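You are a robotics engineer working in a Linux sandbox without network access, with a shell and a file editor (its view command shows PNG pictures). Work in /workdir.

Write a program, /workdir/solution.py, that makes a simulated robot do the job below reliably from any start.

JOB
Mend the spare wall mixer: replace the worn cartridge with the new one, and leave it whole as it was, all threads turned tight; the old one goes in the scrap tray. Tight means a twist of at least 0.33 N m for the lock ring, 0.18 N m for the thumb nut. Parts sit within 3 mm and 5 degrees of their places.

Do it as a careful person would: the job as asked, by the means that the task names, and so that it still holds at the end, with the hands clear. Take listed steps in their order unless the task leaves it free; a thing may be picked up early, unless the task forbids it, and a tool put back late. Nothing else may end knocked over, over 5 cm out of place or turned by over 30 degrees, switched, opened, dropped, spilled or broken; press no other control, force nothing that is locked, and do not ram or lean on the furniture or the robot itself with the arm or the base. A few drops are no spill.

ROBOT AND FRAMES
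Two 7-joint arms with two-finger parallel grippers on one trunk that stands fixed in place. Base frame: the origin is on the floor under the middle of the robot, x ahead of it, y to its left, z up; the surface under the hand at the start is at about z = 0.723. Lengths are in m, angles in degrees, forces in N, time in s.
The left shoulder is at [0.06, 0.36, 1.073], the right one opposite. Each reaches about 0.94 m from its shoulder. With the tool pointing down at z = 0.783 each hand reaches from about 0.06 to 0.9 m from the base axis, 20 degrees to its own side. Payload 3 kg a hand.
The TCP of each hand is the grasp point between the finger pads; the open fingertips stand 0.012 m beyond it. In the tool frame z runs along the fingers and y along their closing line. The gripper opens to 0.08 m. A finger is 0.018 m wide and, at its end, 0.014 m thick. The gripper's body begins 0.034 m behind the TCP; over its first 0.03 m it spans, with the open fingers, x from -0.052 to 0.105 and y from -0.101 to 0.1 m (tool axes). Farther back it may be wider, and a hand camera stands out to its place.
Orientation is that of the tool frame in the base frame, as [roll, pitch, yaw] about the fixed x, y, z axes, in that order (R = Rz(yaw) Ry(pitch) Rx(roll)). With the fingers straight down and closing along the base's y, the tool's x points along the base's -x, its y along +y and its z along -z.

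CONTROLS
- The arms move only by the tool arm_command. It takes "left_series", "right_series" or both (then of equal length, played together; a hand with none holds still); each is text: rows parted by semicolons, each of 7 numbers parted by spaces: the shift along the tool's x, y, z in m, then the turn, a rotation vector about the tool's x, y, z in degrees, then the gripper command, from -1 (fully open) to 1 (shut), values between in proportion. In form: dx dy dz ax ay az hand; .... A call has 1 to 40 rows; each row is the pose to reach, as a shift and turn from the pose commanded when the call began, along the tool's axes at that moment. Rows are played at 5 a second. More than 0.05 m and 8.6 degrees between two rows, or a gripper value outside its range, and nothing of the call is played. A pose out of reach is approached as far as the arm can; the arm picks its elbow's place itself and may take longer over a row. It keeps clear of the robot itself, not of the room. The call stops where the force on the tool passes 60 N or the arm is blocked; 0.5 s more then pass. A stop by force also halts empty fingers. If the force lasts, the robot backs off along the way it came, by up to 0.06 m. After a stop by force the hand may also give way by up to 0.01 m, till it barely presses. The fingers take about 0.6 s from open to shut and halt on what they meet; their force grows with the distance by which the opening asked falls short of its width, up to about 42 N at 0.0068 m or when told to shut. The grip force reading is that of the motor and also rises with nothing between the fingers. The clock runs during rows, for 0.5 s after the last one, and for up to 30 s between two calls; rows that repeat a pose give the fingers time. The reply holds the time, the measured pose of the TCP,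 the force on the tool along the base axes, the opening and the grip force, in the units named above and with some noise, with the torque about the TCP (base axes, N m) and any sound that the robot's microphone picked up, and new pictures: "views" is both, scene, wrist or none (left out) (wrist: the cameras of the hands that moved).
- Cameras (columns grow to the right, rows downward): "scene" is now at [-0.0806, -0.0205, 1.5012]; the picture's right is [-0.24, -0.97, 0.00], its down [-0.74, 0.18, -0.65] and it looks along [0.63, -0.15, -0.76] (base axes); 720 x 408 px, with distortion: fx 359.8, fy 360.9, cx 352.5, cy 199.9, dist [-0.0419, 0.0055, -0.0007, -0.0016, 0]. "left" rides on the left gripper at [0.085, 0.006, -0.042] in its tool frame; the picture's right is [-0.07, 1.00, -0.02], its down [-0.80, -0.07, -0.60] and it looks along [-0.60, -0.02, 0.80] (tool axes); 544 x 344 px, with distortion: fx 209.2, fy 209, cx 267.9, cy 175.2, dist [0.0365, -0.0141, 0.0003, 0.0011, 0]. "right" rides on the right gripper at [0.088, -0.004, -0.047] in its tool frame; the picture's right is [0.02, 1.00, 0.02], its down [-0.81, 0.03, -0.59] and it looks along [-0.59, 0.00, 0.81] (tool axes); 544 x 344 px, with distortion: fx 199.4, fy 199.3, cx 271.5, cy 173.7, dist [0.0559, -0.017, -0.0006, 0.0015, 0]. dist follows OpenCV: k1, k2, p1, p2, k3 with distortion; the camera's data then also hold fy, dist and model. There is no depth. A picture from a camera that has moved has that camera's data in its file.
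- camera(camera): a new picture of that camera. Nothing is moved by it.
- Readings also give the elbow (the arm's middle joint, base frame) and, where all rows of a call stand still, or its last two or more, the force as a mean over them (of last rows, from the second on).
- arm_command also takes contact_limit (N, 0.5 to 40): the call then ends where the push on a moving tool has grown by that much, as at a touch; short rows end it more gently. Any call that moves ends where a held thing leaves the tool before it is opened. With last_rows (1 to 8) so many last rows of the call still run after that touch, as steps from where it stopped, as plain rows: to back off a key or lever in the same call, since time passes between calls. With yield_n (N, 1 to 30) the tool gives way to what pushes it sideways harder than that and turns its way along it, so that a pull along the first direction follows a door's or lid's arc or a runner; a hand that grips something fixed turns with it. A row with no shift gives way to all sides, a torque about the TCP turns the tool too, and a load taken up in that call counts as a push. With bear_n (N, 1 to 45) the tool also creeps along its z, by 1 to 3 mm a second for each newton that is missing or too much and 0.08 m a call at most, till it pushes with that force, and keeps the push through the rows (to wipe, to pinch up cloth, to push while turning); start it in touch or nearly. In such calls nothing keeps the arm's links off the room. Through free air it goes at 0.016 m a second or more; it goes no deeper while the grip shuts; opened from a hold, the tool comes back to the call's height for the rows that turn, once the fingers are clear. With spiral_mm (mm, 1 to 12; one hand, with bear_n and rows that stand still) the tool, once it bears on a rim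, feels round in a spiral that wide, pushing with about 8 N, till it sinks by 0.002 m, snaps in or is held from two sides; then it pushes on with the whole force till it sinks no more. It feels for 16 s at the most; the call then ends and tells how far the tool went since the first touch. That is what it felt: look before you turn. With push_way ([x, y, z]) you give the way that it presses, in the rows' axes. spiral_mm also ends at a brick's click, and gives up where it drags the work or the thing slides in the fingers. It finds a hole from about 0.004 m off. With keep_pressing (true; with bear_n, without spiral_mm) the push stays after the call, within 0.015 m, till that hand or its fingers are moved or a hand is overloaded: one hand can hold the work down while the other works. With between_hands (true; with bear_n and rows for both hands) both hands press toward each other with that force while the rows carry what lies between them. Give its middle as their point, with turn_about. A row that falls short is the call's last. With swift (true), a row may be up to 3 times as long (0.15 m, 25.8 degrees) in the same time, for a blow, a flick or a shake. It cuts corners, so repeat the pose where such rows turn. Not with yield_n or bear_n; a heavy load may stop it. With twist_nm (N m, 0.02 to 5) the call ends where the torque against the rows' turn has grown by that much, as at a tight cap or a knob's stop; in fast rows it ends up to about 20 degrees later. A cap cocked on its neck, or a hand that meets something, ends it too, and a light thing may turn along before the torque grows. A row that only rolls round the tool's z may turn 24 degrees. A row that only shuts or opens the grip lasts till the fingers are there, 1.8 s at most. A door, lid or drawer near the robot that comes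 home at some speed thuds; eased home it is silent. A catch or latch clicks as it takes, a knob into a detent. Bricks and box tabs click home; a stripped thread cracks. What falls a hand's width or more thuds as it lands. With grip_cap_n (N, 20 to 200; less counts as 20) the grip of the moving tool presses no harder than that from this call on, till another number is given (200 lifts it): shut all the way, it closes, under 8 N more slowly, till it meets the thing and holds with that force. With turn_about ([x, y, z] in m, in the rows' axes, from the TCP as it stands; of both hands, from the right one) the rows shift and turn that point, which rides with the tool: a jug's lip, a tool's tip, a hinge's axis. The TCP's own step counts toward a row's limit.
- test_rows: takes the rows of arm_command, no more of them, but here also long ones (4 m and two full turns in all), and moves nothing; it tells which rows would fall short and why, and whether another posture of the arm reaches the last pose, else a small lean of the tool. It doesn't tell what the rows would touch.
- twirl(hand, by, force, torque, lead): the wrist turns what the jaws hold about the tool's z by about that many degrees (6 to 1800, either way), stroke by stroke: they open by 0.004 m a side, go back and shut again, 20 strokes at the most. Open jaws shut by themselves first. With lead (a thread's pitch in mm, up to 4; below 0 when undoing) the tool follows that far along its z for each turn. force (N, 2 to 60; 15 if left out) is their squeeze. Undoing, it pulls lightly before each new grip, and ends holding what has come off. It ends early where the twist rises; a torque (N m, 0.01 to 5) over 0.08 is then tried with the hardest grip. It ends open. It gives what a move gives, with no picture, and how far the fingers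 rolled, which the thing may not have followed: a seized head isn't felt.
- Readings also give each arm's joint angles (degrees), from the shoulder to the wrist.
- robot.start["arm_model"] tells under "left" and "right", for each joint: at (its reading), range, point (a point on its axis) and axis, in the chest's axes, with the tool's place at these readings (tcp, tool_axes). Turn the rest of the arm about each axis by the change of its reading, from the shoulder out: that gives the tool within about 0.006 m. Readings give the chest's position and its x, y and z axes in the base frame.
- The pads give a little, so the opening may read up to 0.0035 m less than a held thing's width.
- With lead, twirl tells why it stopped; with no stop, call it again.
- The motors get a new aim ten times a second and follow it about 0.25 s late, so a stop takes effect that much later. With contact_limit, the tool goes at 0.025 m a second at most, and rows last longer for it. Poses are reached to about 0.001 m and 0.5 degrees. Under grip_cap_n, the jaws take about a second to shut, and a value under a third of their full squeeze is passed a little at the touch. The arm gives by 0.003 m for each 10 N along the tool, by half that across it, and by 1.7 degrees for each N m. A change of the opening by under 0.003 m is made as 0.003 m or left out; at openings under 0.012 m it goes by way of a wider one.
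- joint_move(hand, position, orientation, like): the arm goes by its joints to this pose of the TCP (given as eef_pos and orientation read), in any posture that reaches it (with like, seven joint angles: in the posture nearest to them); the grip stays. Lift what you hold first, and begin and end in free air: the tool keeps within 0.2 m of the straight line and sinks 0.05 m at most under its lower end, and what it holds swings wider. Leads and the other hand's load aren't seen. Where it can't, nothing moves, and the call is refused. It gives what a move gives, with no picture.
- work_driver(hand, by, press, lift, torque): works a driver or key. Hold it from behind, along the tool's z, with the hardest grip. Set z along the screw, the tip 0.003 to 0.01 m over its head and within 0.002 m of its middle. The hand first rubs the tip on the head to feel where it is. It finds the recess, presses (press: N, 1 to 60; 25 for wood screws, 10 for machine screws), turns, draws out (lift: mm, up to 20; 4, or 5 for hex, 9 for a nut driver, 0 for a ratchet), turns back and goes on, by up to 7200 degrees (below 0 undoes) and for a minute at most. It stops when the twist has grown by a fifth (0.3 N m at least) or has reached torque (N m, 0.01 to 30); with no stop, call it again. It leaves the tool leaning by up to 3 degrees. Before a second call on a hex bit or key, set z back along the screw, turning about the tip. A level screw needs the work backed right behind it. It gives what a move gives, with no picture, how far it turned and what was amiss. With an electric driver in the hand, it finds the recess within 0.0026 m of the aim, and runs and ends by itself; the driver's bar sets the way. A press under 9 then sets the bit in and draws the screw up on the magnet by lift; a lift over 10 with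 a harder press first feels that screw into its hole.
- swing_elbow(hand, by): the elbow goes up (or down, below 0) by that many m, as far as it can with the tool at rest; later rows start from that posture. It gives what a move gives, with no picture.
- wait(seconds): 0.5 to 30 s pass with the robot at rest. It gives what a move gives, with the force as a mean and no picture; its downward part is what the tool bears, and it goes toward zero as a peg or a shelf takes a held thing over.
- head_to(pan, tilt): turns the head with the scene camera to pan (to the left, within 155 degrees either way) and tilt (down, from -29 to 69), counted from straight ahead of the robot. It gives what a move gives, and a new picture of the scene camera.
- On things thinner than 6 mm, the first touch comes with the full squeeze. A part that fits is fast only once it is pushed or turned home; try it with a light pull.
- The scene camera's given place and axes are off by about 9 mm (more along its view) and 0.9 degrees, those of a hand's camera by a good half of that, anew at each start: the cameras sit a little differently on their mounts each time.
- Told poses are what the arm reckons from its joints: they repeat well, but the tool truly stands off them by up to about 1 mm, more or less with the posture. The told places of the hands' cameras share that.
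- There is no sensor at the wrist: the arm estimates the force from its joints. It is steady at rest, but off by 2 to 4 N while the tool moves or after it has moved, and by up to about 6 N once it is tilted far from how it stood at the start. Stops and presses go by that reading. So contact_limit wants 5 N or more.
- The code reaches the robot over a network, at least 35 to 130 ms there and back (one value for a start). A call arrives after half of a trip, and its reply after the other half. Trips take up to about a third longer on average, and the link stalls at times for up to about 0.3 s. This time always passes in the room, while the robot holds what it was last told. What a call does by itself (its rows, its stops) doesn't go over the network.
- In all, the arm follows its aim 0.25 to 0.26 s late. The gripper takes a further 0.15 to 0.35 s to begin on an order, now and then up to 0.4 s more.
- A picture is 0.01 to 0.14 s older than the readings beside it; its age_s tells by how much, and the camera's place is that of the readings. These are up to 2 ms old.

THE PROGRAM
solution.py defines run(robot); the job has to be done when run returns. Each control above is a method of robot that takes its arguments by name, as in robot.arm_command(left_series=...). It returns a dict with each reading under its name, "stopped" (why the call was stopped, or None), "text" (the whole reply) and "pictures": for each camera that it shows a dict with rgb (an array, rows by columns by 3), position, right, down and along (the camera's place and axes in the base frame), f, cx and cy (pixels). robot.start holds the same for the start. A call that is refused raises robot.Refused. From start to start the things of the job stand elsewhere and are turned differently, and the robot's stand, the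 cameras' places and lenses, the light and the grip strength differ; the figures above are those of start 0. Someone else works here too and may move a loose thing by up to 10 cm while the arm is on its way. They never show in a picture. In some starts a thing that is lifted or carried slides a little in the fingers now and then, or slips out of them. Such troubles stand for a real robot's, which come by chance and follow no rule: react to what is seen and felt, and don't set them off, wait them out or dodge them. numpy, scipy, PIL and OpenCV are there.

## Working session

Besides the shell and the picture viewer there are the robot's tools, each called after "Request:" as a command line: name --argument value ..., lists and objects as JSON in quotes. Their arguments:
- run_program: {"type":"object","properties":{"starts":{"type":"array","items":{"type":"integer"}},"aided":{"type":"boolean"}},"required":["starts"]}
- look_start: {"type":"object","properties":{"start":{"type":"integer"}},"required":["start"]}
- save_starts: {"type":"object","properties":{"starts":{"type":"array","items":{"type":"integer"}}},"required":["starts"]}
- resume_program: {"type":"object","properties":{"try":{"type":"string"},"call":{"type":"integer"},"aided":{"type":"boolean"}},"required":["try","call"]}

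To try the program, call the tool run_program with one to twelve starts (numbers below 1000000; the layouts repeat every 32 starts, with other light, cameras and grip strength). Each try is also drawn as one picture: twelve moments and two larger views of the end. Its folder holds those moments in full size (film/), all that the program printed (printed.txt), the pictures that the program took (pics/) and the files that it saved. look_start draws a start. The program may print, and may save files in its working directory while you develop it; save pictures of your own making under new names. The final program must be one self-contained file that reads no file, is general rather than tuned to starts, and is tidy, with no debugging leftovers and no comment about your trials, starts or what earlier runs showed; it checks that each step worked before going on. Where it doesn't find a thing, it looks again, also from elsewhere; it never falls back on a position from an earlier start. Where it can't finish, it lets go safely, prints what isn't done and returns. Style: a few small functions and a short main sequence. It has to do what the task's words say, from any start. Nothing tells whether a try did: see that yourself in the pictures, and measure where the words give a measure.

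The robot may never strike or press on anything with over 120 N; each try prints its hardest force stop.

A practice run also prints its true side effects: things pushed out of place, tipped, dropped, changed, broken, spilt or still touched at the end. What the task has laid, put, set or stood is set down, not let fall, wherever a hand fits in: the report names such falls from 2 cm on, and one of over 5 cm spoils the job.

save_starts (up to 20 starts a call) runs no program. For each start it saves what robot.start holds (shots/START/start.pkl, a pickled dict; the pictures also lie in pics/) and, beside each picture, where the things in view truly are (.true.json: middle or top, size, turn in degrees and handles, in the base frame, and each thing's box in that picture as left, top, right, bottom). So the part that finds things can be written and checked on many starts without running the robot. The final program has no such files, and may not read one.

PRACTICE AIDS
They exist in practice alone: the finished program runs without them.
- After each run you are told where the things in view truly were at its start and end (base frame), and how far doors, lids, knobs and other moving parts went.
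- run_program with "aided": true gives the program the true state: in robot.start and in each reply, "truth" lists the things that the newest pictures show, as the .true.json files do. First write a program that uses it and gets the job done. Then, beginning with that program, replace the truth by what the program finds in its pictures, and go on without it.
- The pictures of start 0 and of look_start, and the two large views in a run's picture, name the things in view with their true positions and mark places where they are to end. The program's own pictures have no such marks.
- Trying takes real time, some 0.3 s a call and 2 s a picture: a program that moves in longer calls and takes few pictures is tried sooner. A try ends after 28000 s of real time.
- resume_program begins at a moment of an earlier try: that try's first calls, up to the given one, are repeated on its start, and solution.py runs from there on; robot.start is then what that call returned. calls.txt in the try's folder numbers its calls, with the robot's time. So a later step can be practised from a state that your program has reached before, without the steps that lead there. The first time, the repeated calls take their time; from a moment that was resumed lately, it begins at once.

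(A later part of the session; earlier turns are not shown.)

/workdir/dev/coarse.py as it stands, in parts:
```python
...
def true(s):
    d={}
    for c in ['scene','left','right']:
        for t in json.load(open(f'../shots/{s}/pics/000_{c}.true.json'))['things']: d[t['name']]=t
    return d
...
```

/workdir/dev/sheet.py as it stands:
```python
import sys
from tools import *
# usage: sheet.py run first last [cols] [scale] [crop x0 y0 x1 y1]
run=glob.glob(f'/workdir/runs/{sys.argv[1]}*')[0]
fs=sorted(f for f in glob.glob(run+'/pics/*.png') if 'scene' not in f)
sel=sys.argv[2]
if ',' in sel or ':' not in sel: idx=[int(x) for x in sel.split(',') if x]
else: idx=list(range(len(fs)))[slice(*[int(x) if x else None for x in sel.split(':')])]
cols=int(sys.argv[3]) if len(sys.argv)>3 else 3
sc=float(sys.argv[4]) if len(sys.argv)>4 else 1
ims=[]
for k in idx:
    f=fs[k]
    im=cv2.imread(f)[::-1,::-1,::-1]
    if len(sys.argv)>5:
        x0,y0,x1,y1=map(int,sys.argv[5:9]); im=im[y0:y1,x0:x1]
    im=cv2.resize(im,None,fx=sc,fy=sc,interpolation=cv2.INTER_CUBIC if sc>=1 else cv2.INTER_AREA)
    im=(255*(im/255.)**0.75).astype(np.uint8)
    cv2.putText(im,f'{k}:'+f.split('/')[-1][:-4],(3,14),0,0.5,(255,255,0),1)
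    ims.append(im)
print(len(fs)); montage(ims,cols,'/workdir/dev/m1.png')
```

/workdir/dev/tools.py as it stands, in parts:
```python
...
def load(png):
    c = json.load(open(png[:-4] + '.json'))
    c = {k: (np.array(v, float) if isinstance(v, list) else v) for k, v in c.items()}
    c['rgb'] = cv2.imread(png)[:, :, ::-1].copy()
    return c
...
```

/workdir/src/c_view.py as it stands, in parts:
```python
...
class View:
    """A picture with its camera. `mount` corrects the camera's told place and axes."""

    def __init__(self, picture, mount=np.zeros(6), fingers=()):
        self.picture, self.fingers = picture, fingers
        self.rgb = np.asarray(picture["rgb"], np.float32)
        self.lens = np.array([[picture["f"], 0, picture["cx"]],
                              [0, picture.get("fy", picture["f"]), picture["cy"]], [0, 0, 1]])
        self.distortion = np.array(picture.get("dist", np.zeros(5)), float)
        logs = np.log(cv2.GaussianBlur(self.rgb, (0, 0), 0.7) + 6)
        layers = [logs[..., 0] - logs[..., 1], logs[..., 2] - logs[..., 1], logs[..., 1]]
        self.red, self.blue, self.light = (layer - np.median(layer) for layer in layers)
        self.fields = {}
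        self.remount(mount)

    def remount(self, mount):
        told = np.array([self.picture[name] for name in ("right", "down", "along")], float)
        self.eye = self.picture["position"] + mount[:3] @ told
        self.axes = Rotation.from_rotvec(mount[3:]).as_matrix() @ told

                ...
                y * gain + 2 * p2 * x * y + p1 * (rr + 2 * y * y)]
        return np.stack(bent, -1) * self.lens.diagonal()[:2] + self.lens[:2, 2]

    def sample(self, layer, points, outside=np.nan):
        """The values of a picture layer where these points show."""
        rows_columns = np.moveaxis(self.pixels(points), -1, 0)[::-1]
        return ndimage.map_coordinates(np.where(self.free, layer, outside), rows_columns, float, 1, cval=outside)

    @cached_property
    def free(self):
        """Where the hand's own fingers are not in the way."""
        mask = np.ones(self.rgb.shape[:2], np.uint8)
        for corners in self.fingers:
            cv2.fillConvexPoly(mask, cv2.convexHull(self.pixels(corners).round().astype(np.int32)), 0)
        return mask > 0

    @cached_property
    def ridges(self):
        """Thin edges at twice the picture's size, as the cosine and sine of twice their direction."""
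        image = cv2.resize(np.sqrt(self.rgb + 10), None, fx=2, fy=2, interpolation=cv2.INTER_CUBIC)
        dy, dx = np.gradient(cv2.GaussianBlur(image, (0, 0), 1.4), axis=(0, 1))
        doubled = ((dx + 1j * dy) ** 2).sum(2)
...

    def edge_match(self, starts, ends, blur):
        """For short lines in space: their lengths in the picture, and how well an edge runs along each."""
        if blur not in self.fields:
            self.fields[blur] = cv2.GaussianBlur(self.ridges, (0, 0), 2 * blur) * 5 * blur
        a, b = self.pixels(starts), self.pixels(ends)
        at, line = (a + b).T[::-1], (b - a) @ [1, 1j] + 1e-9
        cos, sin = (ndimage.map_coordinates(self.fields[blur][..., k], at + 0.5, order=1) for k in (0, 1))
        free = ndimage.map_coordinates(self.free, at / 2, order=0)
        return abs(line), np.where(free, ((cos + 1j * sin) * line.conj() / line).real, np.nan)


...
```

```bash
cd /workdir && cat dev/t4.py dev/t5.py dev/e3.py; python3 -c "
import json
t=json.load(open('shots/0/pics/000_scene.true.json'))
for x in t['things']: print(x)
print({k:v for k,v in t.items() if k!='things'})
"; cat runs/013_start0/calls.txt | cut -c1-200 | head -30
```

```text
exec(open('../src/a_head.py').read()+open('../src/c_view.py').read())
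from tools import load,montage
from viz import draw
import glob,time
np.set_printoptions(precision=2,suppress=True,linewidth=200)
def pics(run): return sorted(glob.glob(f'../runs/{run}*/pics/*left.png'))
x=np.load('cal0.npy'); s=x[10]; M=pose(*x[6:9],np.degrees(x[9]))
def V(run,*ks): return [View(load(pics(run)[k]),x[:6]) for k in ks]
SQ=2**.5
F={
 'nut':(lambda p:([lathe((p[0],0),(p[0],p[1]),(p[2],p[3]))],[]),[11.7,15,10.3,17]),
 'sleeve':(lambda p:([lathe((p[0],0),(p[0],p[1]),(p[2],p[3]))],[lathe((p[4],p[3]))]),[24.9,29.5,22.5,31.9,9.2]),
 'ring':(lambda p:([lathe((p[0],0),(p[0],p[1]))],[lathe((p[2],p[1]))]),[20.8,26.2,9.2]),
 'lever':(lambda p:([lathe((p[0],0),(p[0],p[1]),(p[2],20)),bar((-11,p[4],p[5],p[6]),(-77,p[7],p[8],p[9]),(-p[10],p[7]-2.5,p[8],p[9]))],[lathe((p[3]*SQ,20),sides=4)]),[12.8,18.2,11,4.3,7.5,1,12,6,1,9,80.3]),
 'cart':(lambda p:([lathe((p[0],0),(p[0],p[1])),lathe((p[2],p[1]),(p[2],p[3])),lathe((p[4]*SQ,p[3]),(p[4]*SQ,p[5]),sides=4),lathe((p[6],p[5]),(p[6],p[7]),sides=16),bar((-12,p[8],p[9],p[10]),(-p[11],p[8],p[9],p[10]))],[]),[12.3,33,8,41.5,3.9,59,2.8,73,2.3,13,19,15.7]),
}
tz=x[8]; Z=lambda z:M@pose(z=z*s*MM)
OBS={'nut':[(V('003',4,5,6,7,8),Z(124.3)),(V('006',2),pose(.479,.301,tz))],
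 'sleeve':[(V('006',9,10),Z(70.3)),(V('007',2)+V('008',2),pose(.559,.330,tz))],
 'ring':[(V('007',3,4),Z(73.5)),(V('008',2),pose(.449,.400,tz))],
 'lever':[(V('003',6,7)+V('006',3,4),Z(103.5)),(V('006',8),pose(.500,.2195,tz,-6))],
 'cart':[(V('008',3,4,5,6,7),Z(61.5)),(V('003',5,9,10,11,12),pose(.553,-.0117,tz,-86)),(V('008',12),pose(.449,.101,tz,-5))]}
ims=[]
for k,(f,p) in F.items():
    p=np.array(p,float); obs=OBS[k]
    for it in range(3):
        sh=Shape(*f(p),s); t=time.time()
        r=[fit_outline(v,sh,T,[MM,MM,MM*(i==0),2*(k in('lever','cart')),1*(k=='lever' and i==0),0]) for i,(v,T) in enumerate(obs)]
        obs=[(v,T) for (v,_),(T,_) in zip(obs,r)]; dt=time.time()-t
        def sc(p):
            sh=Shape(*f(p),s)
            return sum(outline_score(v,sh,T[None],.7,[~sh.hides(sh.points,placed(inv(T),w.eye)) for w in v])[0] for v,T in obs)
        for j in range(len(p)):
            c=[p+np.eye(len(p))[j]*d for d in (0,-.6,-.3,-.1,.1,.3,.6)]; p=c[np.argmax([sc(q) for q in c])]
    print(k,p,'%.1fs'%dt,[round(q[1],2) for q in r],(inv(M)@obs[0][1])[:3,3]/s*1000)
    sh=Shape(*f(p),s)
    ims+=[draw(obs[0][0][1],sh,obs[0][1],size=330),draw(obs[1][0][-2 if k=='cart' else 0],sh,obs[1][1],size=330)]
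montage(ims[::2]+ims[1::2],5,'m1.png')
exec(open('../src/a_head.py').read()+open('../src/c_view.py').read())
from tools import load,montage,tri
from coarse import true
import pickle,glob
np.set_printoptions(precision=1,suppress=True,linewidth=200)
ims=[]
for s in range(32):
    st=pickle.load(open(f'../shots/{s}/start.pkl','rb')); T=true(s)
    M=pose(*T['cover sleeve']['centre'][:2],T['new cartridge']['foot_top_z'][0],T['cover sleeve']['yaw']+90)
    v=View(st['pictures']['scene']); g=placed(M,level_grid([0,0,0],.6,.006)[::-1,::-1][30:])
    im=np.dstack([v.sample(v.rgb[...,k],g,0) for k in range(3)]); im=(255*(im/255)**.7).astype(np.uint8)
    for k in (-.3,-.2): cv2.line(im,(0,int(70-k/.006)),(200,int(70-k/.006)),(0,255,0),1)
    cv2.putText(im,str(s),(3,13),0,.45,(255,255,0),1); ims.append(im)
montage(ims,8,'m1.png')
x=np.load('cal0.npy'); s=x[10]; M=pose(*x[6:9],np.degrees(x[9]))
fs=sorted(glob.glob('../runs/003*/pics/*left.png'))
def C(k):
    p=load(fs[k]); v=View(p,x[:6]); p.update(position=v.eye,right=v.axes[0],down=v.axes[1],along=v.axes[2]); return p
def P(x,y): return (543-(x%979)/1.8,343-(y%619)/1.8)
print('spout end',placed(inv(M),tri([(C(5),P(343,236)),(C(6),P(1177,443)),(C(8),P(1322,752))]))/s*1000)
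print('spout root',placed(inv(M),tri([(C(6),P(1392,333)),(C(7),P(556,937))]))/s*1000)
from tools import onz
for z in (.06,.07,.08,.09):
    print(z,placed(inv(M),onz(C(8),[P(1385,661)],x[8]+z))[0]/s*1000,placed(inv(M),onz(C(6),[P(1165,315)],x[8]+z))[0]/s*1000,placed(inv(M),onz(C(7),[P(655,815)],x[8]+z))[0]/s*1000)
SH={'left':np.array([0.06,0.36]),'right':np.array([0.06,-0.36])}
def run(robot):
    arms={h:Arm(robot,h) for h in SH}
    T=truth(robot.start)
    sc,p,yaw=spot_board([View(c) for c in robot.start['pictures'].values()])
    h=min(SH,key=lambda h:np.linalg.norm(p[:2]-SH[h])); o='left' if h=='right' else 'right'
    A,B=arms[h],arms[o]
    def rest(B): B.go([0.36,SH[B.name][1]*1.45,1.08],down())
    rest(B)
    d=p[:2]-SH[h]; az=np.degrees(np.arctan2(d[1],d[0]))
    out={'T':T,'coarse':(p,yaw),'hand':h,'orbit':[],'cart':[]}
    def shot(A,key):
        out[key].append(dict(A.pic(),tool=(A.p,A.R))); print(key,A.name,A.p,A.q,A.r['stopped'])
    f=turn(yaw)
    def rx(a): return Rot.from_euler('x',a,degrees=True).as_matrix()
    for off,R in [([0,0,.25],down(yaw)),([0,0,.19],down(az-95)),([0,0,.19],down(az-45)),([0,0,.19],down(yaw)),([0,0,.19],down(az+45)),([0,0,.19],down(az+95)),
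                ([-.05,.04,.2],down(yaw)@rx(22)),([-.05,-.04,.2],down(yaw)@rx(-22)),([-.14,0,.19],down(yaw,25)),([-.14,0,.13],down(yaw,0))]:
        A.go(p+f@off,R,hold=1); shot(A,'orbit')
    A.go(A.p+[0,0,.1])
    c=np.array(T['new cartridge']['centre'])
    if np.linalg.norm(c[:2]-SH[h])>0.75:
        rest(A); A=B
    d=c[:2]-SH[A.name]; az=np.degrees(np.arctan2(d[1],d[0]))
    A.go([*c[:2],0.96],down(az))
    for a in (-95,0,95):
        A.go([*c[:2],0.89],down(az+a),hold=1); shot(A,'cart')
    out['carthand']=A.name
    pickle.dump(out,open('data.pkl','wb'))
{'name': 'new cartridge', 'centre': [0.553, -0.01, 0.76], 'size': [0.025, 0.028, 0.074], 'yaw': -176.0, 'tilt': 0, 'foot_top_z': [0.723, 0.797], 'box': [287, 188, 298, 210]}
{'name': 'cover sleeve', 'centre': [0.647, 0.049, 0.81], 'size': [0.05, 0.05, 0.032], 'yaw': -96.0, 'tilt': 0, 'foot_top_z': [0.794, 0.826], 'box': [251, 154, 273, 175]}
{'name': 'mixer lever', 'centre': [0.612, 0.053, 0.837], 'size': [0.026, 0.094, 0.02], 'yaw': -96.0, 'tilt': 1, 'foot_top_z': [0.827, 0.848], 'box': [253, 152, 266, 182]}
{'name': 'thumb nut', 'centre': [0.647, 0.049, 0.857], 'size': [0.024, 0.024, 0.017], 'yaw': 34.0, 'tilt': 0, 'foot_top_z': [0.848, 0.865], 'box': [253, 146, 264, 158]}
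{'name': 'scrap', 'top': [0.615, -0.297, 0.727], 'size': [0.112, 0.089], 'yaw': -96.0}
{'name': 'scrap tray', 'centre': [0.615, -0.297, 0.737], 'size': [0.118, 0.095, 0.028], 'yaw': -96.0, 'tilt': 0, 'foot_top_z': [0.724, 0.751], 'box': [365, 153, 410, 185]}
{'time_s': 0.0}
1 2.2 s arm_command
2 4.0 s arm_command
3 5.5 s arm_command
4 7.5 s arm_command
5 69.6 s twirl
6 71.2 s arm_command
7 104.0 s twirl
8 104.1 s camera
9 121.5 s twirl
10 121.7 s camera
11 123.5 s arm_command
12 124.6 s arm_command
13 127.8 s arm_command
14 129.4 s arm_command
15 131.8 s arm_command
16 133.0 s arm_command
17 133.8 s arm_command
18 135.2 s arm_command
19 137.5 s arm_command
20 138.5 s arm_command
21 139.6 s arm_command
22 141.3 s arm_command
23 143.6 s arm_command
24 144.8 s arm_command
25 146.6 s arm_command
26 148.2 s arm_command
27 150.5 s arm_command
28 151.7 s arm_command
29 152.6 s arm_command
30 154.0 s arm_command
```

View /workdir/start0/pics/000_scene.png

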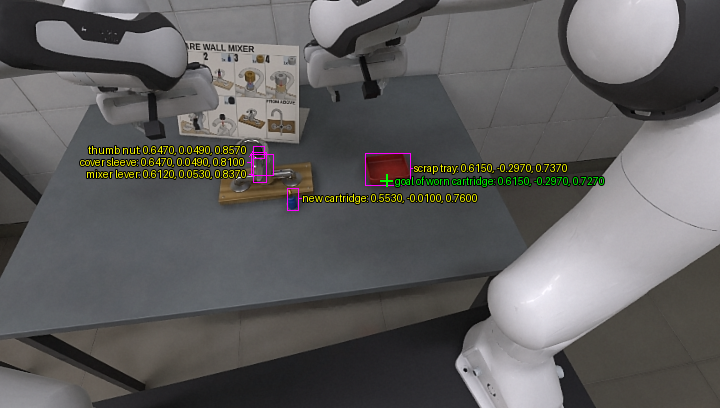

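```bash
cd /workdir/dev && python3 sheet.py 008 0:20 4 0.9 && cat ../solution.py | tail -32
```

```text
17
def extra(r):
    t = [l for l in r['text'].split('\n') if not l.startswith(KNOWN)]
    if t: print('   >>', ' | '.join(t))
def truth(r, names=None):
    out = {}
    for t in r.get('truth') or []:
        out[t['name']] = t
        if names and any(n in t['name'] for n in names):
            print('   T', t['name'], t.get('centre'), t['size'], t['yaw'], t.get('tilt'), t.get('foot_top_z'))
    return out
ALL=['nut','worn','lever','sleeve','ring','new']
def park(L,xy,z,R,w):
    L.go([L.p[0],L.p[1],0.93],step=0.02)
    L.go([*xy,0.93],R)
    r=L.go([*xy,z+0.012],R,views='wrist')
    r=L.go([*xy,z-0.005],R,step=0.002,contact_limit=5); L.show('down');
    r=L.jaws(w); 
    r=L.go([*xy,z+0.04],R,views='wrist'); truth(r,ALL)
    L.go([*xy,0.93],R)
def fetch(L,g,z,R,w):
    L.go([*g,0.93],R,grip=1-w/0.04); L.go([*g,z+0.03],R); L.go([*g,z],R,step=0.01);L.go([*g,z],R)
    r=L.jaws(0); L.show(); L.go([*g,0.93],R)
def run(robot):
    L, Rr = Arm(robot,'left'), Arm(robot,'right')
    L.grip=-.6; L.go(L.p,down(40))
    for k in range(14):
        L.jaws(0); t0=L.T[2]
        r=L.rows([[0,0,0,0,0,a,1] for a in (2,4,6,8,8,8)]); t1=L.T[2]; extra(r)
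        L.take(robot.wait(seconds=0.5)); t2=L.T[2]
        L.take(robot.wait(seconds=0.5)); t3=L.T[2]
        r=L.jaws(0.05,views='wrist'); t=truth(r)
        print(k,r['left_orientation'][2],t0,'|',t1,t2,t3,'|',L.T[2],[(t[n]['yaw']) for n in ('lock ring','new cartridge') if n in t]); extra(r)
```

View /workdir/dev/m1.png

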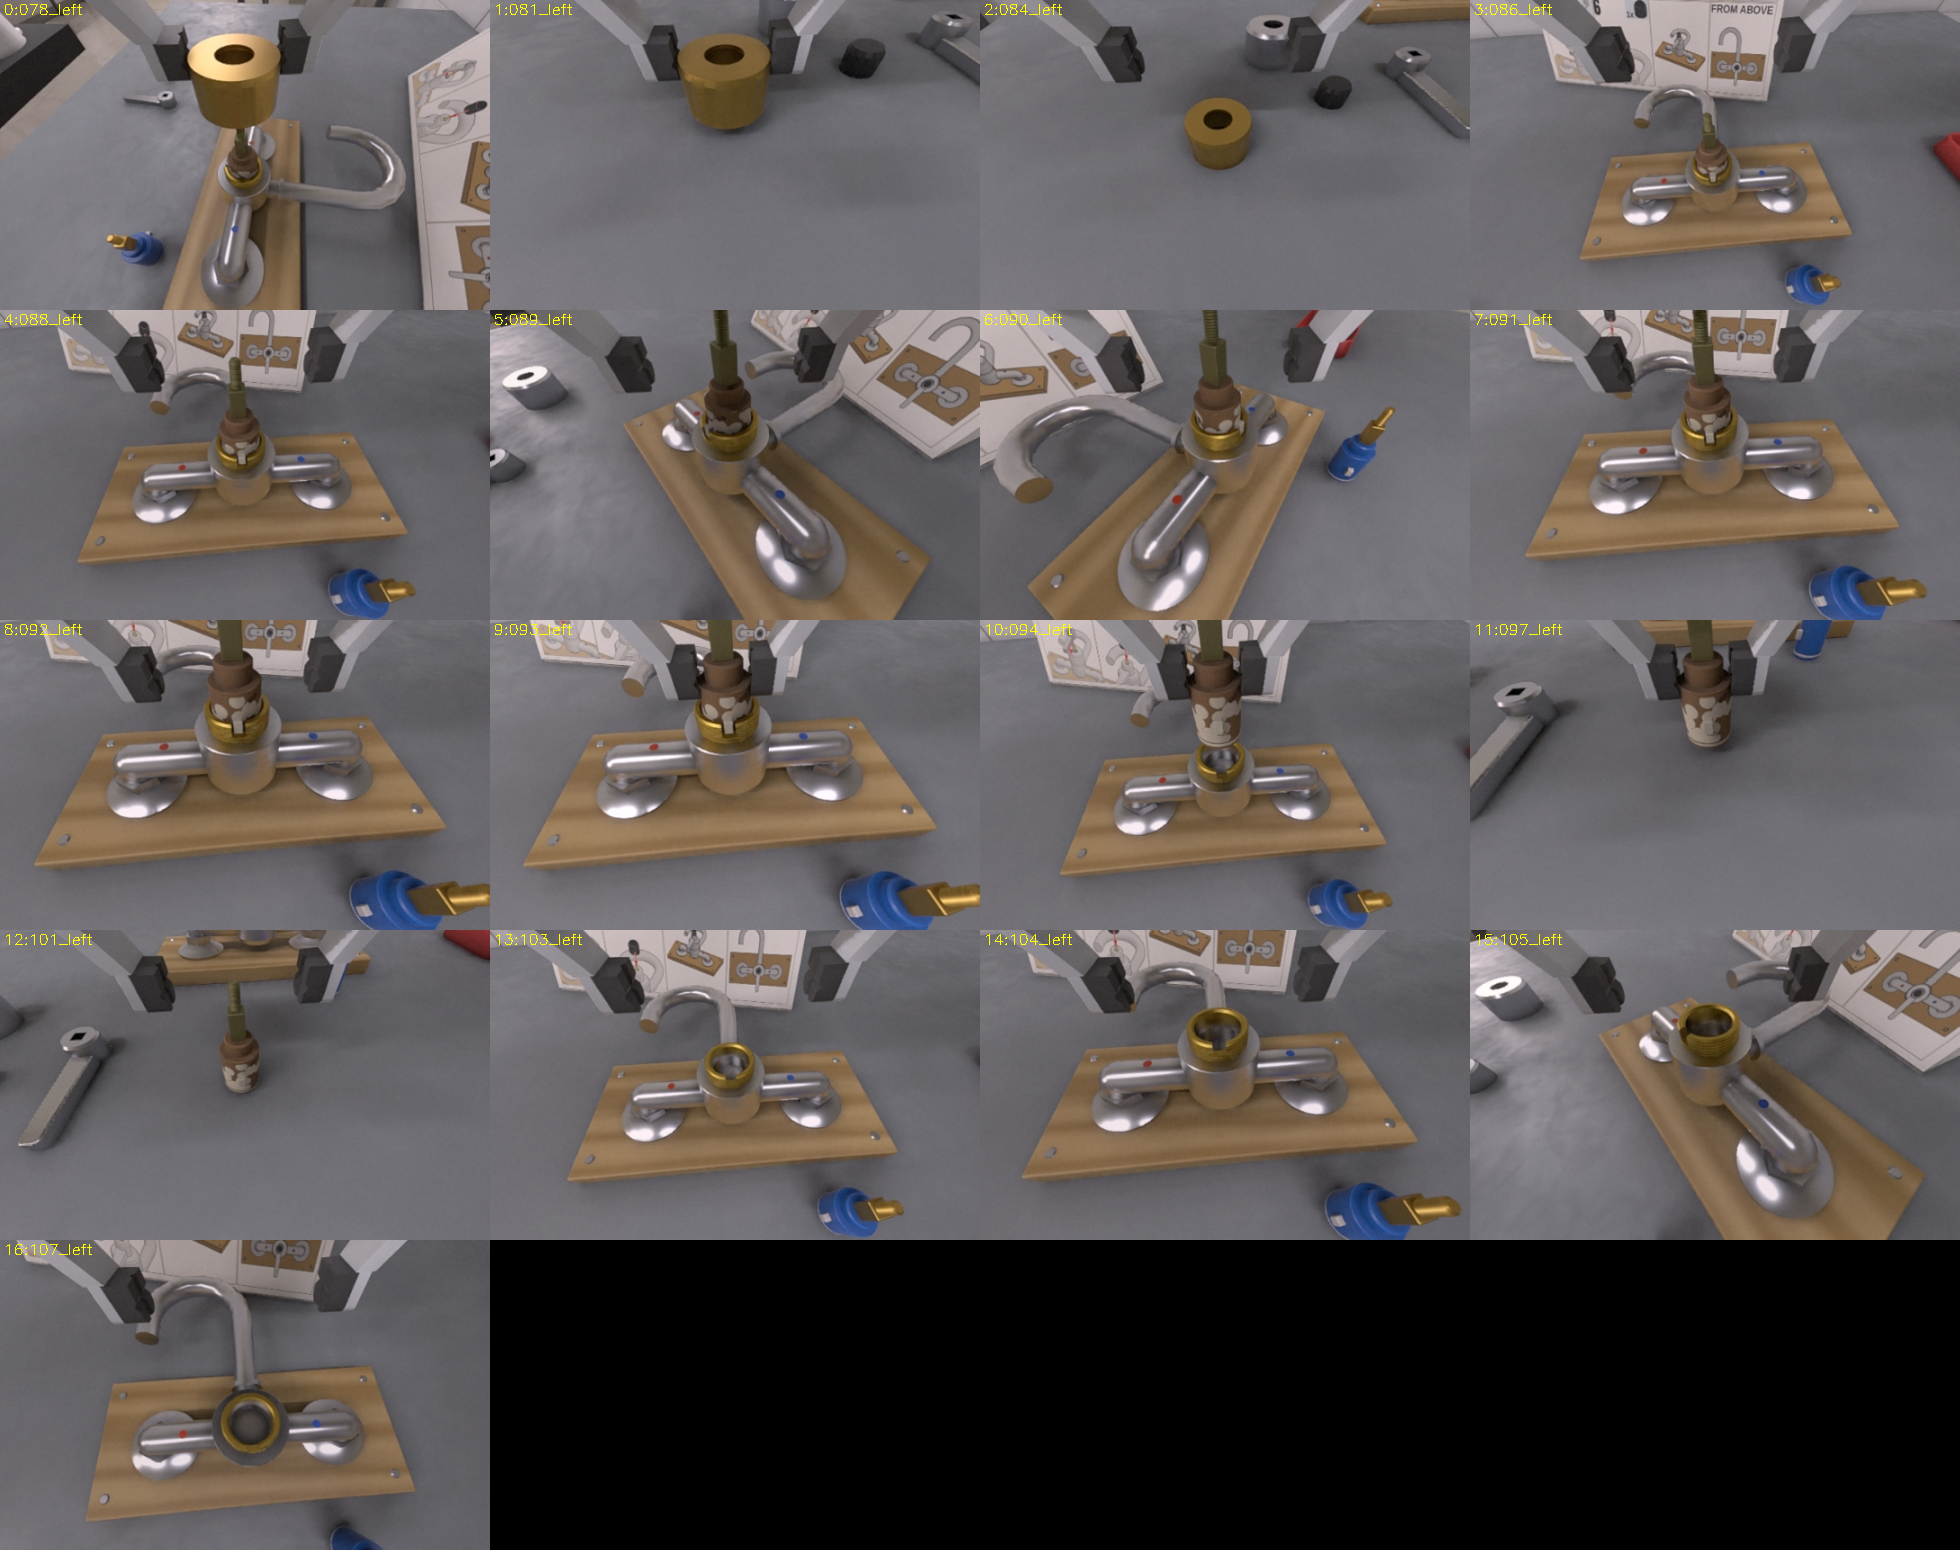

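```bash
cd /workdir/dev && cat > t6.py <<'E'
from coarse import true
import numpy as np
SH=np.array([[.06,.36],[.06,-.36]])
for s in range(32):
    T=true(s); d=lambda n:np.linalg.norm(np.array(T[n]['centre'][:2])-SH,axis=1)
    h=d('cover sleeve').argmin()
    print(s,'LR'[h],'mix %.3f cart %.2f/%.2f tray %.2f/%.2f'%(d('cover sleeve')[h],d('new cartridge')[h],d('new cartridge')[1-h],d('scrap tray')[h],d('scrap tray')[1-h]),'s%.2f'%(T['mixer lever']['size'][1]/.0932),'dyaw',T['mixer lever']['yaw']-T['cover sleeve']['yaw'],end=' | ' if s%2==0 else '\n')
E
python3 t6.py; grep -h -i "test_rows\|fall short\|falls short" ../runs/*/printed.txt | head -5 | cut -c1-400; grep -h ">>" ../runs/*/printed.txt | sed 's/[-0-9.]\+/N/g' | sort | uniq -c | sort -rn | head -20 | cut -c1-330
```

```text
0 L mix 0.664 cart 0.62/0.60 tray 0.86/0.56 s1.01 dyaw 0.0 | 1 L mix 0.733 cart 0.87/0.74 tray 0.73/0.57 s1.13 dyaw 0.0
2 L mix 0.679 cart 0.78/0.67 tray 0.86/0.60 s1.01 dyaw 0.0 | 3 L mix 0.582 cart 0.68/0.67 tray 0.79/0.67 s1.00 dyaw 0.0
4 L mix 0.686 cart 0.68/0.54 tray 0.82/0.65 s1.09 dyaw 0.0 | 5 L mix 0.602 cart 0.60/0.73 tray 0.73/0.68 s1.11 dyaw 0.0
6 L mix 0.638 cart 0.64/0.55 tray 0.84/0.70 s1.11 dyaw 0.0 | 7 L mix 0.702 cart 0.74/0.65 tray 0.87/0.62 s1.03 dyaw 0.0
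8 R mix 0.706 cart 0.64/0.93 tray 0.67/1.03 s1.14 dyaw 0.0 | 9 L mix 0.690 cart 0.54/0.70 tray 0.83/0.68 s1.01 dyaw 0.0
      7    >> fingers rolled: N | strokes: N
      2    >> stopped in row N (left hand): the force on the tool changed by as much as was asked; the commanded pose now lies on the row's line, as far along as the tool got
      2    >> fingers rolled: N | strokes: N | stopped: the twist at the wrist rose to the torque asked for
      2    >> fingers rolled: N | strokes: N | stopped: it has come off its thread and is still held
      1    >> fingers rolled: N | strokes: N | stopped: the jaws are shut, and hold nothingTraceback (most recent call last):
  File "/workdir/dev/t6.py", line 7, in <module>
    print(s,'LR'[h],'mix %.3f cart %.2f/%.2f tray %.2f/%.2f'%(d('cover sleeve')[h],d('new cartridge')[h],d('new cartridge')[1-h],d('scrap tray')[h],d('scrap tray')[1-h]),'s%.2f'%(T['mixer lever']['size'][1]/.0932),'dyaw',T['mixer lever']['yaw']-T['cover sleeve']['yaw'],end=' | ' if s%2==0 else '\n')
                                                                                                                                 ~^^^^^^^^^^^^^^
  File "/workdir/dev/t6.py", line 5, in <lambda>
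    T=true(s); d=lambda n:np.linalg.norm(np.array(T[n]['centre'][:2])-SH,axis=1)
                                                  ~^^^
KeyError: 'scrap tray'
```

```bash
cd /workdir/dev && sed -i "s/T\[n\]\['centre'\]/T.get(n,{'centre':[np.nan]*3})['centre']/" t6.py && python3 t6.py | tail -11
```

```text
10 L mix 0.587 cart 0.54/0.69 tray nan/nan s1.13 dyaw 0.0 | 11 L mix 0.691 cart 0.64/0.85 tray nan/nan s1.03 dyaw 0.0
12 L mix 0.609 cart 0.45/0.74 tray 0.72/0.82 s1.09 dyaw 0.0 | 13 L mix 0.686 cart 0.55/0.88 tray 0.81/0.75 s1.13 dyaw 0.0
14 L mix 0.708 cart 0.81/0.69 tray 0.89/0.69 s1.11 dyaw 0.0 | 15 L mix 0.593 cart 0.76/0.77 tray 0.74/0.61 s1.08 dyaw 0.0
16 L mix 0.640 cart 0.69/0.68 tray 0.77/0.79 s1.01 dyaw 0.0 | 17 L mix 0.694 cart 0.63/0.57 tray 0.86/0.63 s1.06 dyaw 0.0
18 L mix 0.589 cart 0.68/0.73 tray 0.61/0.59 s1.13 dyaw 0.0 | 19 R mix 0.745 cart 0.57/0.82 tray 0.59/0.94 s1.02 dyaw 0.0
20 L mix 0.705 cart 0.81/0.79 tray 0.83/0.72 s1.06 dyaw 0.0 | 21 L mix 0.683 cart 0.76/0.73 tray 0.87/0.70 s1.14 dyaw 0.0
22 L mix 0.761 cart 0.90/0.75 tray 0.93/0.64 s1.04 dyaw 0.0 | 23 L mix 0.729 cart 0.91/0.75 tray nan/nan s1.01 dyaw 0.0
24 L mix 0.741 cart 0.68/0.71 tray 0.86/0.77 s1.00 dyaw 0.0 | 25 R mix 0.680 cart 0.58/0.81 tray 0.47/0.70 s0.99 dyaw 0.0
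26 L mix 0.584 cart 0.76/0.82 tray 0.77/0.59 s1.13 dyaw 0.0 | 27 L mix 0.685 cart 0.63/0.64 tray 0.83/0.73 s1.14 dyaw 0.0
28 L mix 0.726 cart 0.90/0.74 tray 0.90/0.59 s1.04 dyaw 0.0 | 29 L mix 0.706 cart 0.61/0.63 tray 0.89/0.66 s1.01 dyaw 0.0
30 L mix 0.666 cart 0.60/0.67 tray nan/nan s1.05 dyaw 0.0 | 31 L mix 0.636 cart 0.78/0.77 tray 0.77/0.61 s1.03 dyaw 0.0
```

```bash
cd /workdir/src && cat > a_head.py <<'E'
"""Mends the spare wall mixer: takes it apart, swaps the cartridge and builds it up again.

Poses are 4 x 4 matrices in the base frame. A part's frame has its origin under its axis, z along
the axis and -x toward its blade or key. The mixer's frame lies likewise on the table. A hand's
frame has its origin at the TCP, z toward the wrist and -x toward the camera.
"""
import itertools
from dataclasses import dataclass
from functools import cached_property

import cv2
import numpy as np
from numpy.linalg import inv, norm
from scipy import ndimage
from scipy.optimize import least_squares
from scipy.spatial import ConvexHull, cKDTree
from scipy.spatial.transform import Rotation

MM = 0.001


class Trouble(Exception):
    """A step did not work."""


# ---------------------------------------------------------------- geometry

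def pose(x=0.0, y=0.0, z=0.0, yaw=0.0, pitch=0.0, roll=0.0):
    """The pose, or array of poses, with this shift and these turns in degrees."""
    values = np.stack(np.broadcast_arrays(x, y, z, yaw, pitch, roll), -1)
    flat = values.reshape(-1, 6)
    result = np.tile(np.eye(4), (len(flat), 1, 1))
    result[:, :3, :3] = Rotation.from_euler("ZYX", flat[:, 3:], degrees=True).as_matrix()
    result[:, :3, 3] = flat[:, :3]
    return result.reshape(*values.shape[:-1], 4, 4)


def numbers(frame):
    """The arguments for which pose() gives this frame."""
    return np.r_[frame[:3, 3], Rotation.from_matrix(frame[:3, :3]).as_euler("ZYX", degrees=True)]


def placed(frame, points):
    return np.asarray(points) @ frame[:3, :3].T + frame[:3, 3]


def raised(frame, height):
    return pose(z=height) @ frame


def bearing(vector):
    return np.degrees(np.arctan2(vector[1], vector[0]))


def tilt_of(frame):
    return np.degrees(np.arccos(np.clip(frame[2, 2], -1, 1)))


def wrapped(angle, middle=0.0):
    return (angle - middle + 180) % 360 - 180 + middle


def apart(a, b):
    """The level distance between two poses."""
    return norm(a[:2, 3] - b[:2, 3])


def level_grid(centre, reach, step):
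    ticks = np.arange(-round(reach / step), round(reach / step) + 1) * step
    x, y = np.meshgrid(ticks, ticks, indexing="ij")
    return np.dstack([x, y, 0 * x]) + centre


def block(*ranges, step=8):
    """Points all over a box, from its ranges along x, y and z in mm."""
    ticks = [np.linspace(low, high, int((high - low) / step) + 2) for low, high in ranges]
    points = np.stack(np.meshgrid(*ticks), -1).reshape(-1, 3)
    return points[((points == points.min(0)) | (points == points.max(0))).any(1)] * MM


def lathe(*profile, sides=32):
    """The corners of a turned solid with these (radius, height) pairs."""
    angle = (np.arange(sides) + 0.5) * 2 * np.pi / sides
    return np.concatenate([np.c_[r * np.cos(angle), r * np.sin(angle), 0 * angle + z] for r, z in profile])


def bar(*sections):
    """The corners of a bar along x with these (x, half width, bottom, top) sections."""
    return np.array([[x, side * half, z] for x, half, *heights in sections for z in heights for side in (-1, 1)])


class Shape:
    """Short edge pieces of some convex solids and of the rims of their holes, all given in mm."""

    def __init__(self, solids, rims, unit):
        self.hulls = [ConvexHull(corners * unit) for corners in solids]
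        self.middle = self.hulls[0].min_bound / 2 + self.hulls[0].max_bound / 2
        edges = []
        for hull in self.hulls:
            for (face, k), other in np.ndenumerate(hull.neighbors):
                n0, n1 = hull.equations[[face, other], :3]
                if face < other and n0 @ n1 < 0.999:
                    edges.append((*hull.points[np.delete(hull.simplices[face], k)], n0, n1, n0 @ n1 < 0.87))
        for rim in rims:
            normal, rim = [0, 0, 1 if rim[0, 2] else -1], rim * unit
            edges += [(a, b, normal, normal, True) for a, b in zip(rim, np.roll(rim, 1, 0))]
        pieces = []
        for a, b, *faces in edges:
            count = 1 if norm(b - a) < 6 * MM else int(norm(b - a) / (3 * MM)) + 1
            pieces += [(a + (b - a) * (k + 0.5) / count, (b - a) / count, *faces) for k in range(count)]
        self.points, self.spans, *self.normals, self.sharp = map(np.array, zip(*pieces))

    def outline(self, eyes):
        """Which pieces show as an edge from each of these places."""
        front0, front1 = (eyes @ n.T > (n * self.points).sum(1) for n in self.normals)
        return (front0 != front1) | (front0 & self.sharp)

    def hides(self, points, eye):
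        hidden = np.zeros(len(points), bool)
        for hull in self.hulls:
            normals, offsets = hull.equations[:, :3].T, hull.equations[:, 3] + 0.3 * MM
            rate = (eye - points) @ normals + 1e-12
            crossing = -(points @ normals + offsets) / rate
            hidden |= np.where(rate < 0, crossing, 0).max(1) < np.where(rate > 0, crossing, 1).min(1)
        return hidden


E
cat > b_arm.py <<'E'
# ---------------------------------------------------------------- arms

TOOL = np.diag([-1.0, 1.0, -1.0, 1.0])  # the tool's frame in the hand's, and the other way round
TIPS, PALM, WRIST, WIDE = 12 * MM, 34 * MM, 210 * MM, 80 * MM
ARM_LENGTH = 0.77  # from the shoulder to the wrist, with some to spare
GRIPPER_BODY = block((-105, 52), (-101, 101), (34, 110), step=11)


class Arm:
    """One arm with its last readings."""

    def __init__(self, robot, name):
        self.robot, self.name = robot, name
        self.side = 1 if name == "left" else -1
        self.shoulder = np.array([0.06, 0.36 * self.side, 1.073])
        self.home = pose(0.36, 0.52 * self.side, 1.08)
        self.mount, self.gap = None, WIDE
        self.read(robot.start)

    def read(self, reply):
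        self.hand = pose(*reply[f"{self.name}_eef_pos"], *reply[f"{self.name}_orientation"][::-1]) @ TOOL
        self.opening = reply[f"{self.name}_opening"]
        return reply.get("stopped")

    def heading(self, frame):
        return bearing(frame[:3, 3] - self.shoulder)

    def wrist_turn(self, hand):
        """How far the last joint stands from the middle of its range."""
        return wrapped(bearing(hand[:, 0]) - self.heading(hand) + 45 * self.side)

    def reaches(self, hand):
        return norm(placed(hand, [0, 0, WRIST]) - self.shoulder) < ARM_LENGTH and abs(self.wrist_turn(hand)) < 145

    def way_to(self, goal, step, turn):
        """Poses from here to the goal, turning the way round that the wrist allows."""
        ends = np.array([numbers(self.hand), numbers(goal)])
        ends[:, 3] = [self.wrist_turn(end) + self.heading(end) - 45 * self.side for end in (self.hand, goal)]
        change = ends[1] - ends[0]
        return pose(*np.linspace(*ends, int(max(norm(change[:3]) / step, norm(change[3:]) / turn)) + 2)[1:].T)

    def series(self, hands):
        steps = TOOL @ inv(self.hand) @ hands @ TOOL
        turns = Rotation.from_matrix(steps[:, :3, :3]).as_rotvec(degrees=True)
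        rows = [[*step[:3, 3], *turn, 1 - 2 * self.gap / WIDE] for step, turn in zip(steps, turns)]
        return {f"{self.name}_series": "; ".join(" ".join(f"{value:.5f}" for value in row) for row in rows)}

    def play(self, hands, **options):
        return self.read(self.robot.arm_command(**self.series(hands), **options))

    def move(self, goal, step=35 * MM, within=2 * MM):
        """Goes through free air to the goal."""
        for _ in range(3):
            way = self.way_to(goal, step, 7.5)
            for first in range(0, len(way), 22):
                stopped = self.play(way[first:first + 22])
                if stopped:
                    raise Trouble(f"the {self.name} arm {stopped}")
            miss = numbers(inv(goal) @ self.hand)
            if norm(miss[:3]) < within:
                break
        if norm(miss[:3]) > within + 3 * MM or norm(miss[3:]) > 3:
            raise Trouble(f"the {self.name} arm falls short")

    def press(self, depth, force, step=2 * MM):
        """Goes straight down by this much at most. Tells whether it met something."""
        sinks = np.linspace(0, -depth, min(int(abs(depth) / step) + 2, 41))[1:]
        return bool(self.play(raised(self.hand, sinks), contact_limit=force))

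    def jaws(self, gap):
        self.gap = min(gap, WIDE)
        self.play([self.hand])

    def fingers(self, gap):
        """Points on each of the two fingers, in the hand's frame."""
        points = block((-9.5, 9.5), (0, 15), (-12, 34))
        points[:, 1] = gap / 2 + points[:, 1] * np.interp(points[:, 2], [0, PALM], [1, 1.8])
        return [points, points * [1, -1, 1]]

    def bulk(self, gap):
        return np.concatenate([GRIPPER_BODY, *self.fingers(gap)])

    def look(self):
        picture = self.robot.camera(camera=self.name)["pictures"][self.name]
        return View(picture, self.mount, [placed(self.hand, finger) for finger in self.fingers(self.opening)])


E
python3 - <<'E'
s=open('c_view.py').read()
s=s.replace("mount=np.zeros(6), fingers=()","mount=None, fingers=()").replace("        self.remount(mount)\n","        self.remount(np.zeros(6) if mount is None else mount)\n")
s=s.replace('''    def edge_match(self''','''    @cached_property
    def busy(self):
        """How much edge there is near each pixel."""
        return cv2.GaussianBlur(norm(self.ridges, axis=2) ** 3, (0, 0), 8)[::2, ::2]

    def edge_match(self''')
open('c_view.py','w').write(s)
E
cat > d_parts.py <<'E'
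# ---------------------------------------------------------------- the mixer's make

# Lengths are in mm for a mixer of the usual size; the cameras measure the size of this one.
MARKS = np.array([[0, 46.35, 55], [0, -46.35, 55],  # the hot and the cold dot, then the board's screws
                  [47.4, 116.45, 16.7], [47.4, -115.55, 16.7], [-38.1, 116.45, 16.7], [-38.1, -115.55, 16.7]])
BOARD = (-52, 62), (-129, 129), (0, 16)
CASTINGS = [((-24, 24), (-24, 24), (0, 70)), ((-12, 12), (-12, 12), (0, 82)), ((-10, 10), (-86, 86), (0, 55)),
            ((-28, 28), (-104, 104), (0, 27)), ((24, 155), (-10, 95), (0, 58))]
COLLAR_TOP, STUD_TOP = 82, 134.8
CARTRIDGE = [lathe((12.2, 0), (12.2, 33.1)), lathe((8.6, 33.1), (8.6, 40.8)), lathe((5.8, 40.8), (5.8, 58.3), sides=4),
             lathe((2.7, 58.3), (2.7, 72.5), sides=16), bar((-12, 2.1, 14, 19.9), (-15.8, 2.1, 14, 19.9))]
COLOURS = {
    "wood": lambda view: (view.red - view.blue > 0.3) & (view.red > 0.08) & (view.red < 0.5),
    "red": lambda view: view.red > 0.55,
    "blue": lambda view: view.blue - view.red > 0.5,
    "brass": lambda view: view.red - view.blue > 0.45,
    "brown": lambda view: (view.red - view.blue > 0.12) & (view.red < 0.55),
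    "black": lambda view: (view.light < -0.35) & (abs(view.red - view.blue) < 0.35),
    "chrome": lambda view: abs(view.red - view.blue) < 0.35,
}


@dataclass(eq=False)
class Part:
    name: str
    shape: Shape
    colour: str
    seat: float  # the height of its foot in the whole mixer
    holds: list  # where to grip it, as (TCP over its foot, width); the first is for fitting it
    keyed: bool = False  # whether it fits only one way round
    thread: tuple = None  # length, pitch in mm, torque to tighten it
    push: float = 8.0
    pose: np.ndarray = None

    @property
    def middle(self):
        return placed(self.pose, self.shape.middle)


def make_parts(unit):
    """The parts from the top down, and the new cartridge."""
    def part(name, solids, rims, colour, seat, ledges, **more):
        palm_over_stud = (STUD_TOP - seat) * unit - PALM
        holds = [(max(ledge * unit + TIPS, palm_over_stud) + 1.5 * MM, width * unit) for ledge, width in ledges]
        return Part(name, Shape(solids, rims, unit), colour, seat * unit, holds, **more)

    blade = bar((-11, 8, 1.2, 10.2), (-77, 5.9, 0.3, 9.7), (-79.8, 3.4, 0.3, 9.7))
    return [
        part("thumb nut", [lathe((11.7, 0), (11.7, 14.3), (10, 17.3))], [], "black", 123.3, [(1, 23)],
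             thread=(3.7 * unit, 1.0, 0.3)),
        part("lever", [lathe((13, 0), (13, 18.5), (10.7, 20)), blade], [lathe((6.1, z), sides=4) for z in (0, 20)],
             "chrome", 103.3, [(2, 26)], keyed=True),
        part("cover sleeve", [lathe((25, 0), (25, 29), (23, 32.1))], [lathe((9.2, 32.1)), lathe((22, 0))],
             "chrome", 70.3, [(2, 49.5)]),
        part("lock ring", [lathe((20.6, 0), (20.6, 26.3))], [lathe((8.9, 26.3)), lathe((17, 0))],
             "brass", 73, [(2, 41.3)], thread=(4.5 * unit, 1.5, 0.5)),
        part("worn cartridge", CARTRIDGE, [], "brown", 61.5, [(41.3, 8), (33.6, 17)], keyed=True, push=35),
        part("new cartridge", CARTRIDGE, [], "blue", 61.5, [(41.3, 8), (33.6, 17)], keyed=True, push=35),
    ]


E
```

```text
(no output)
```

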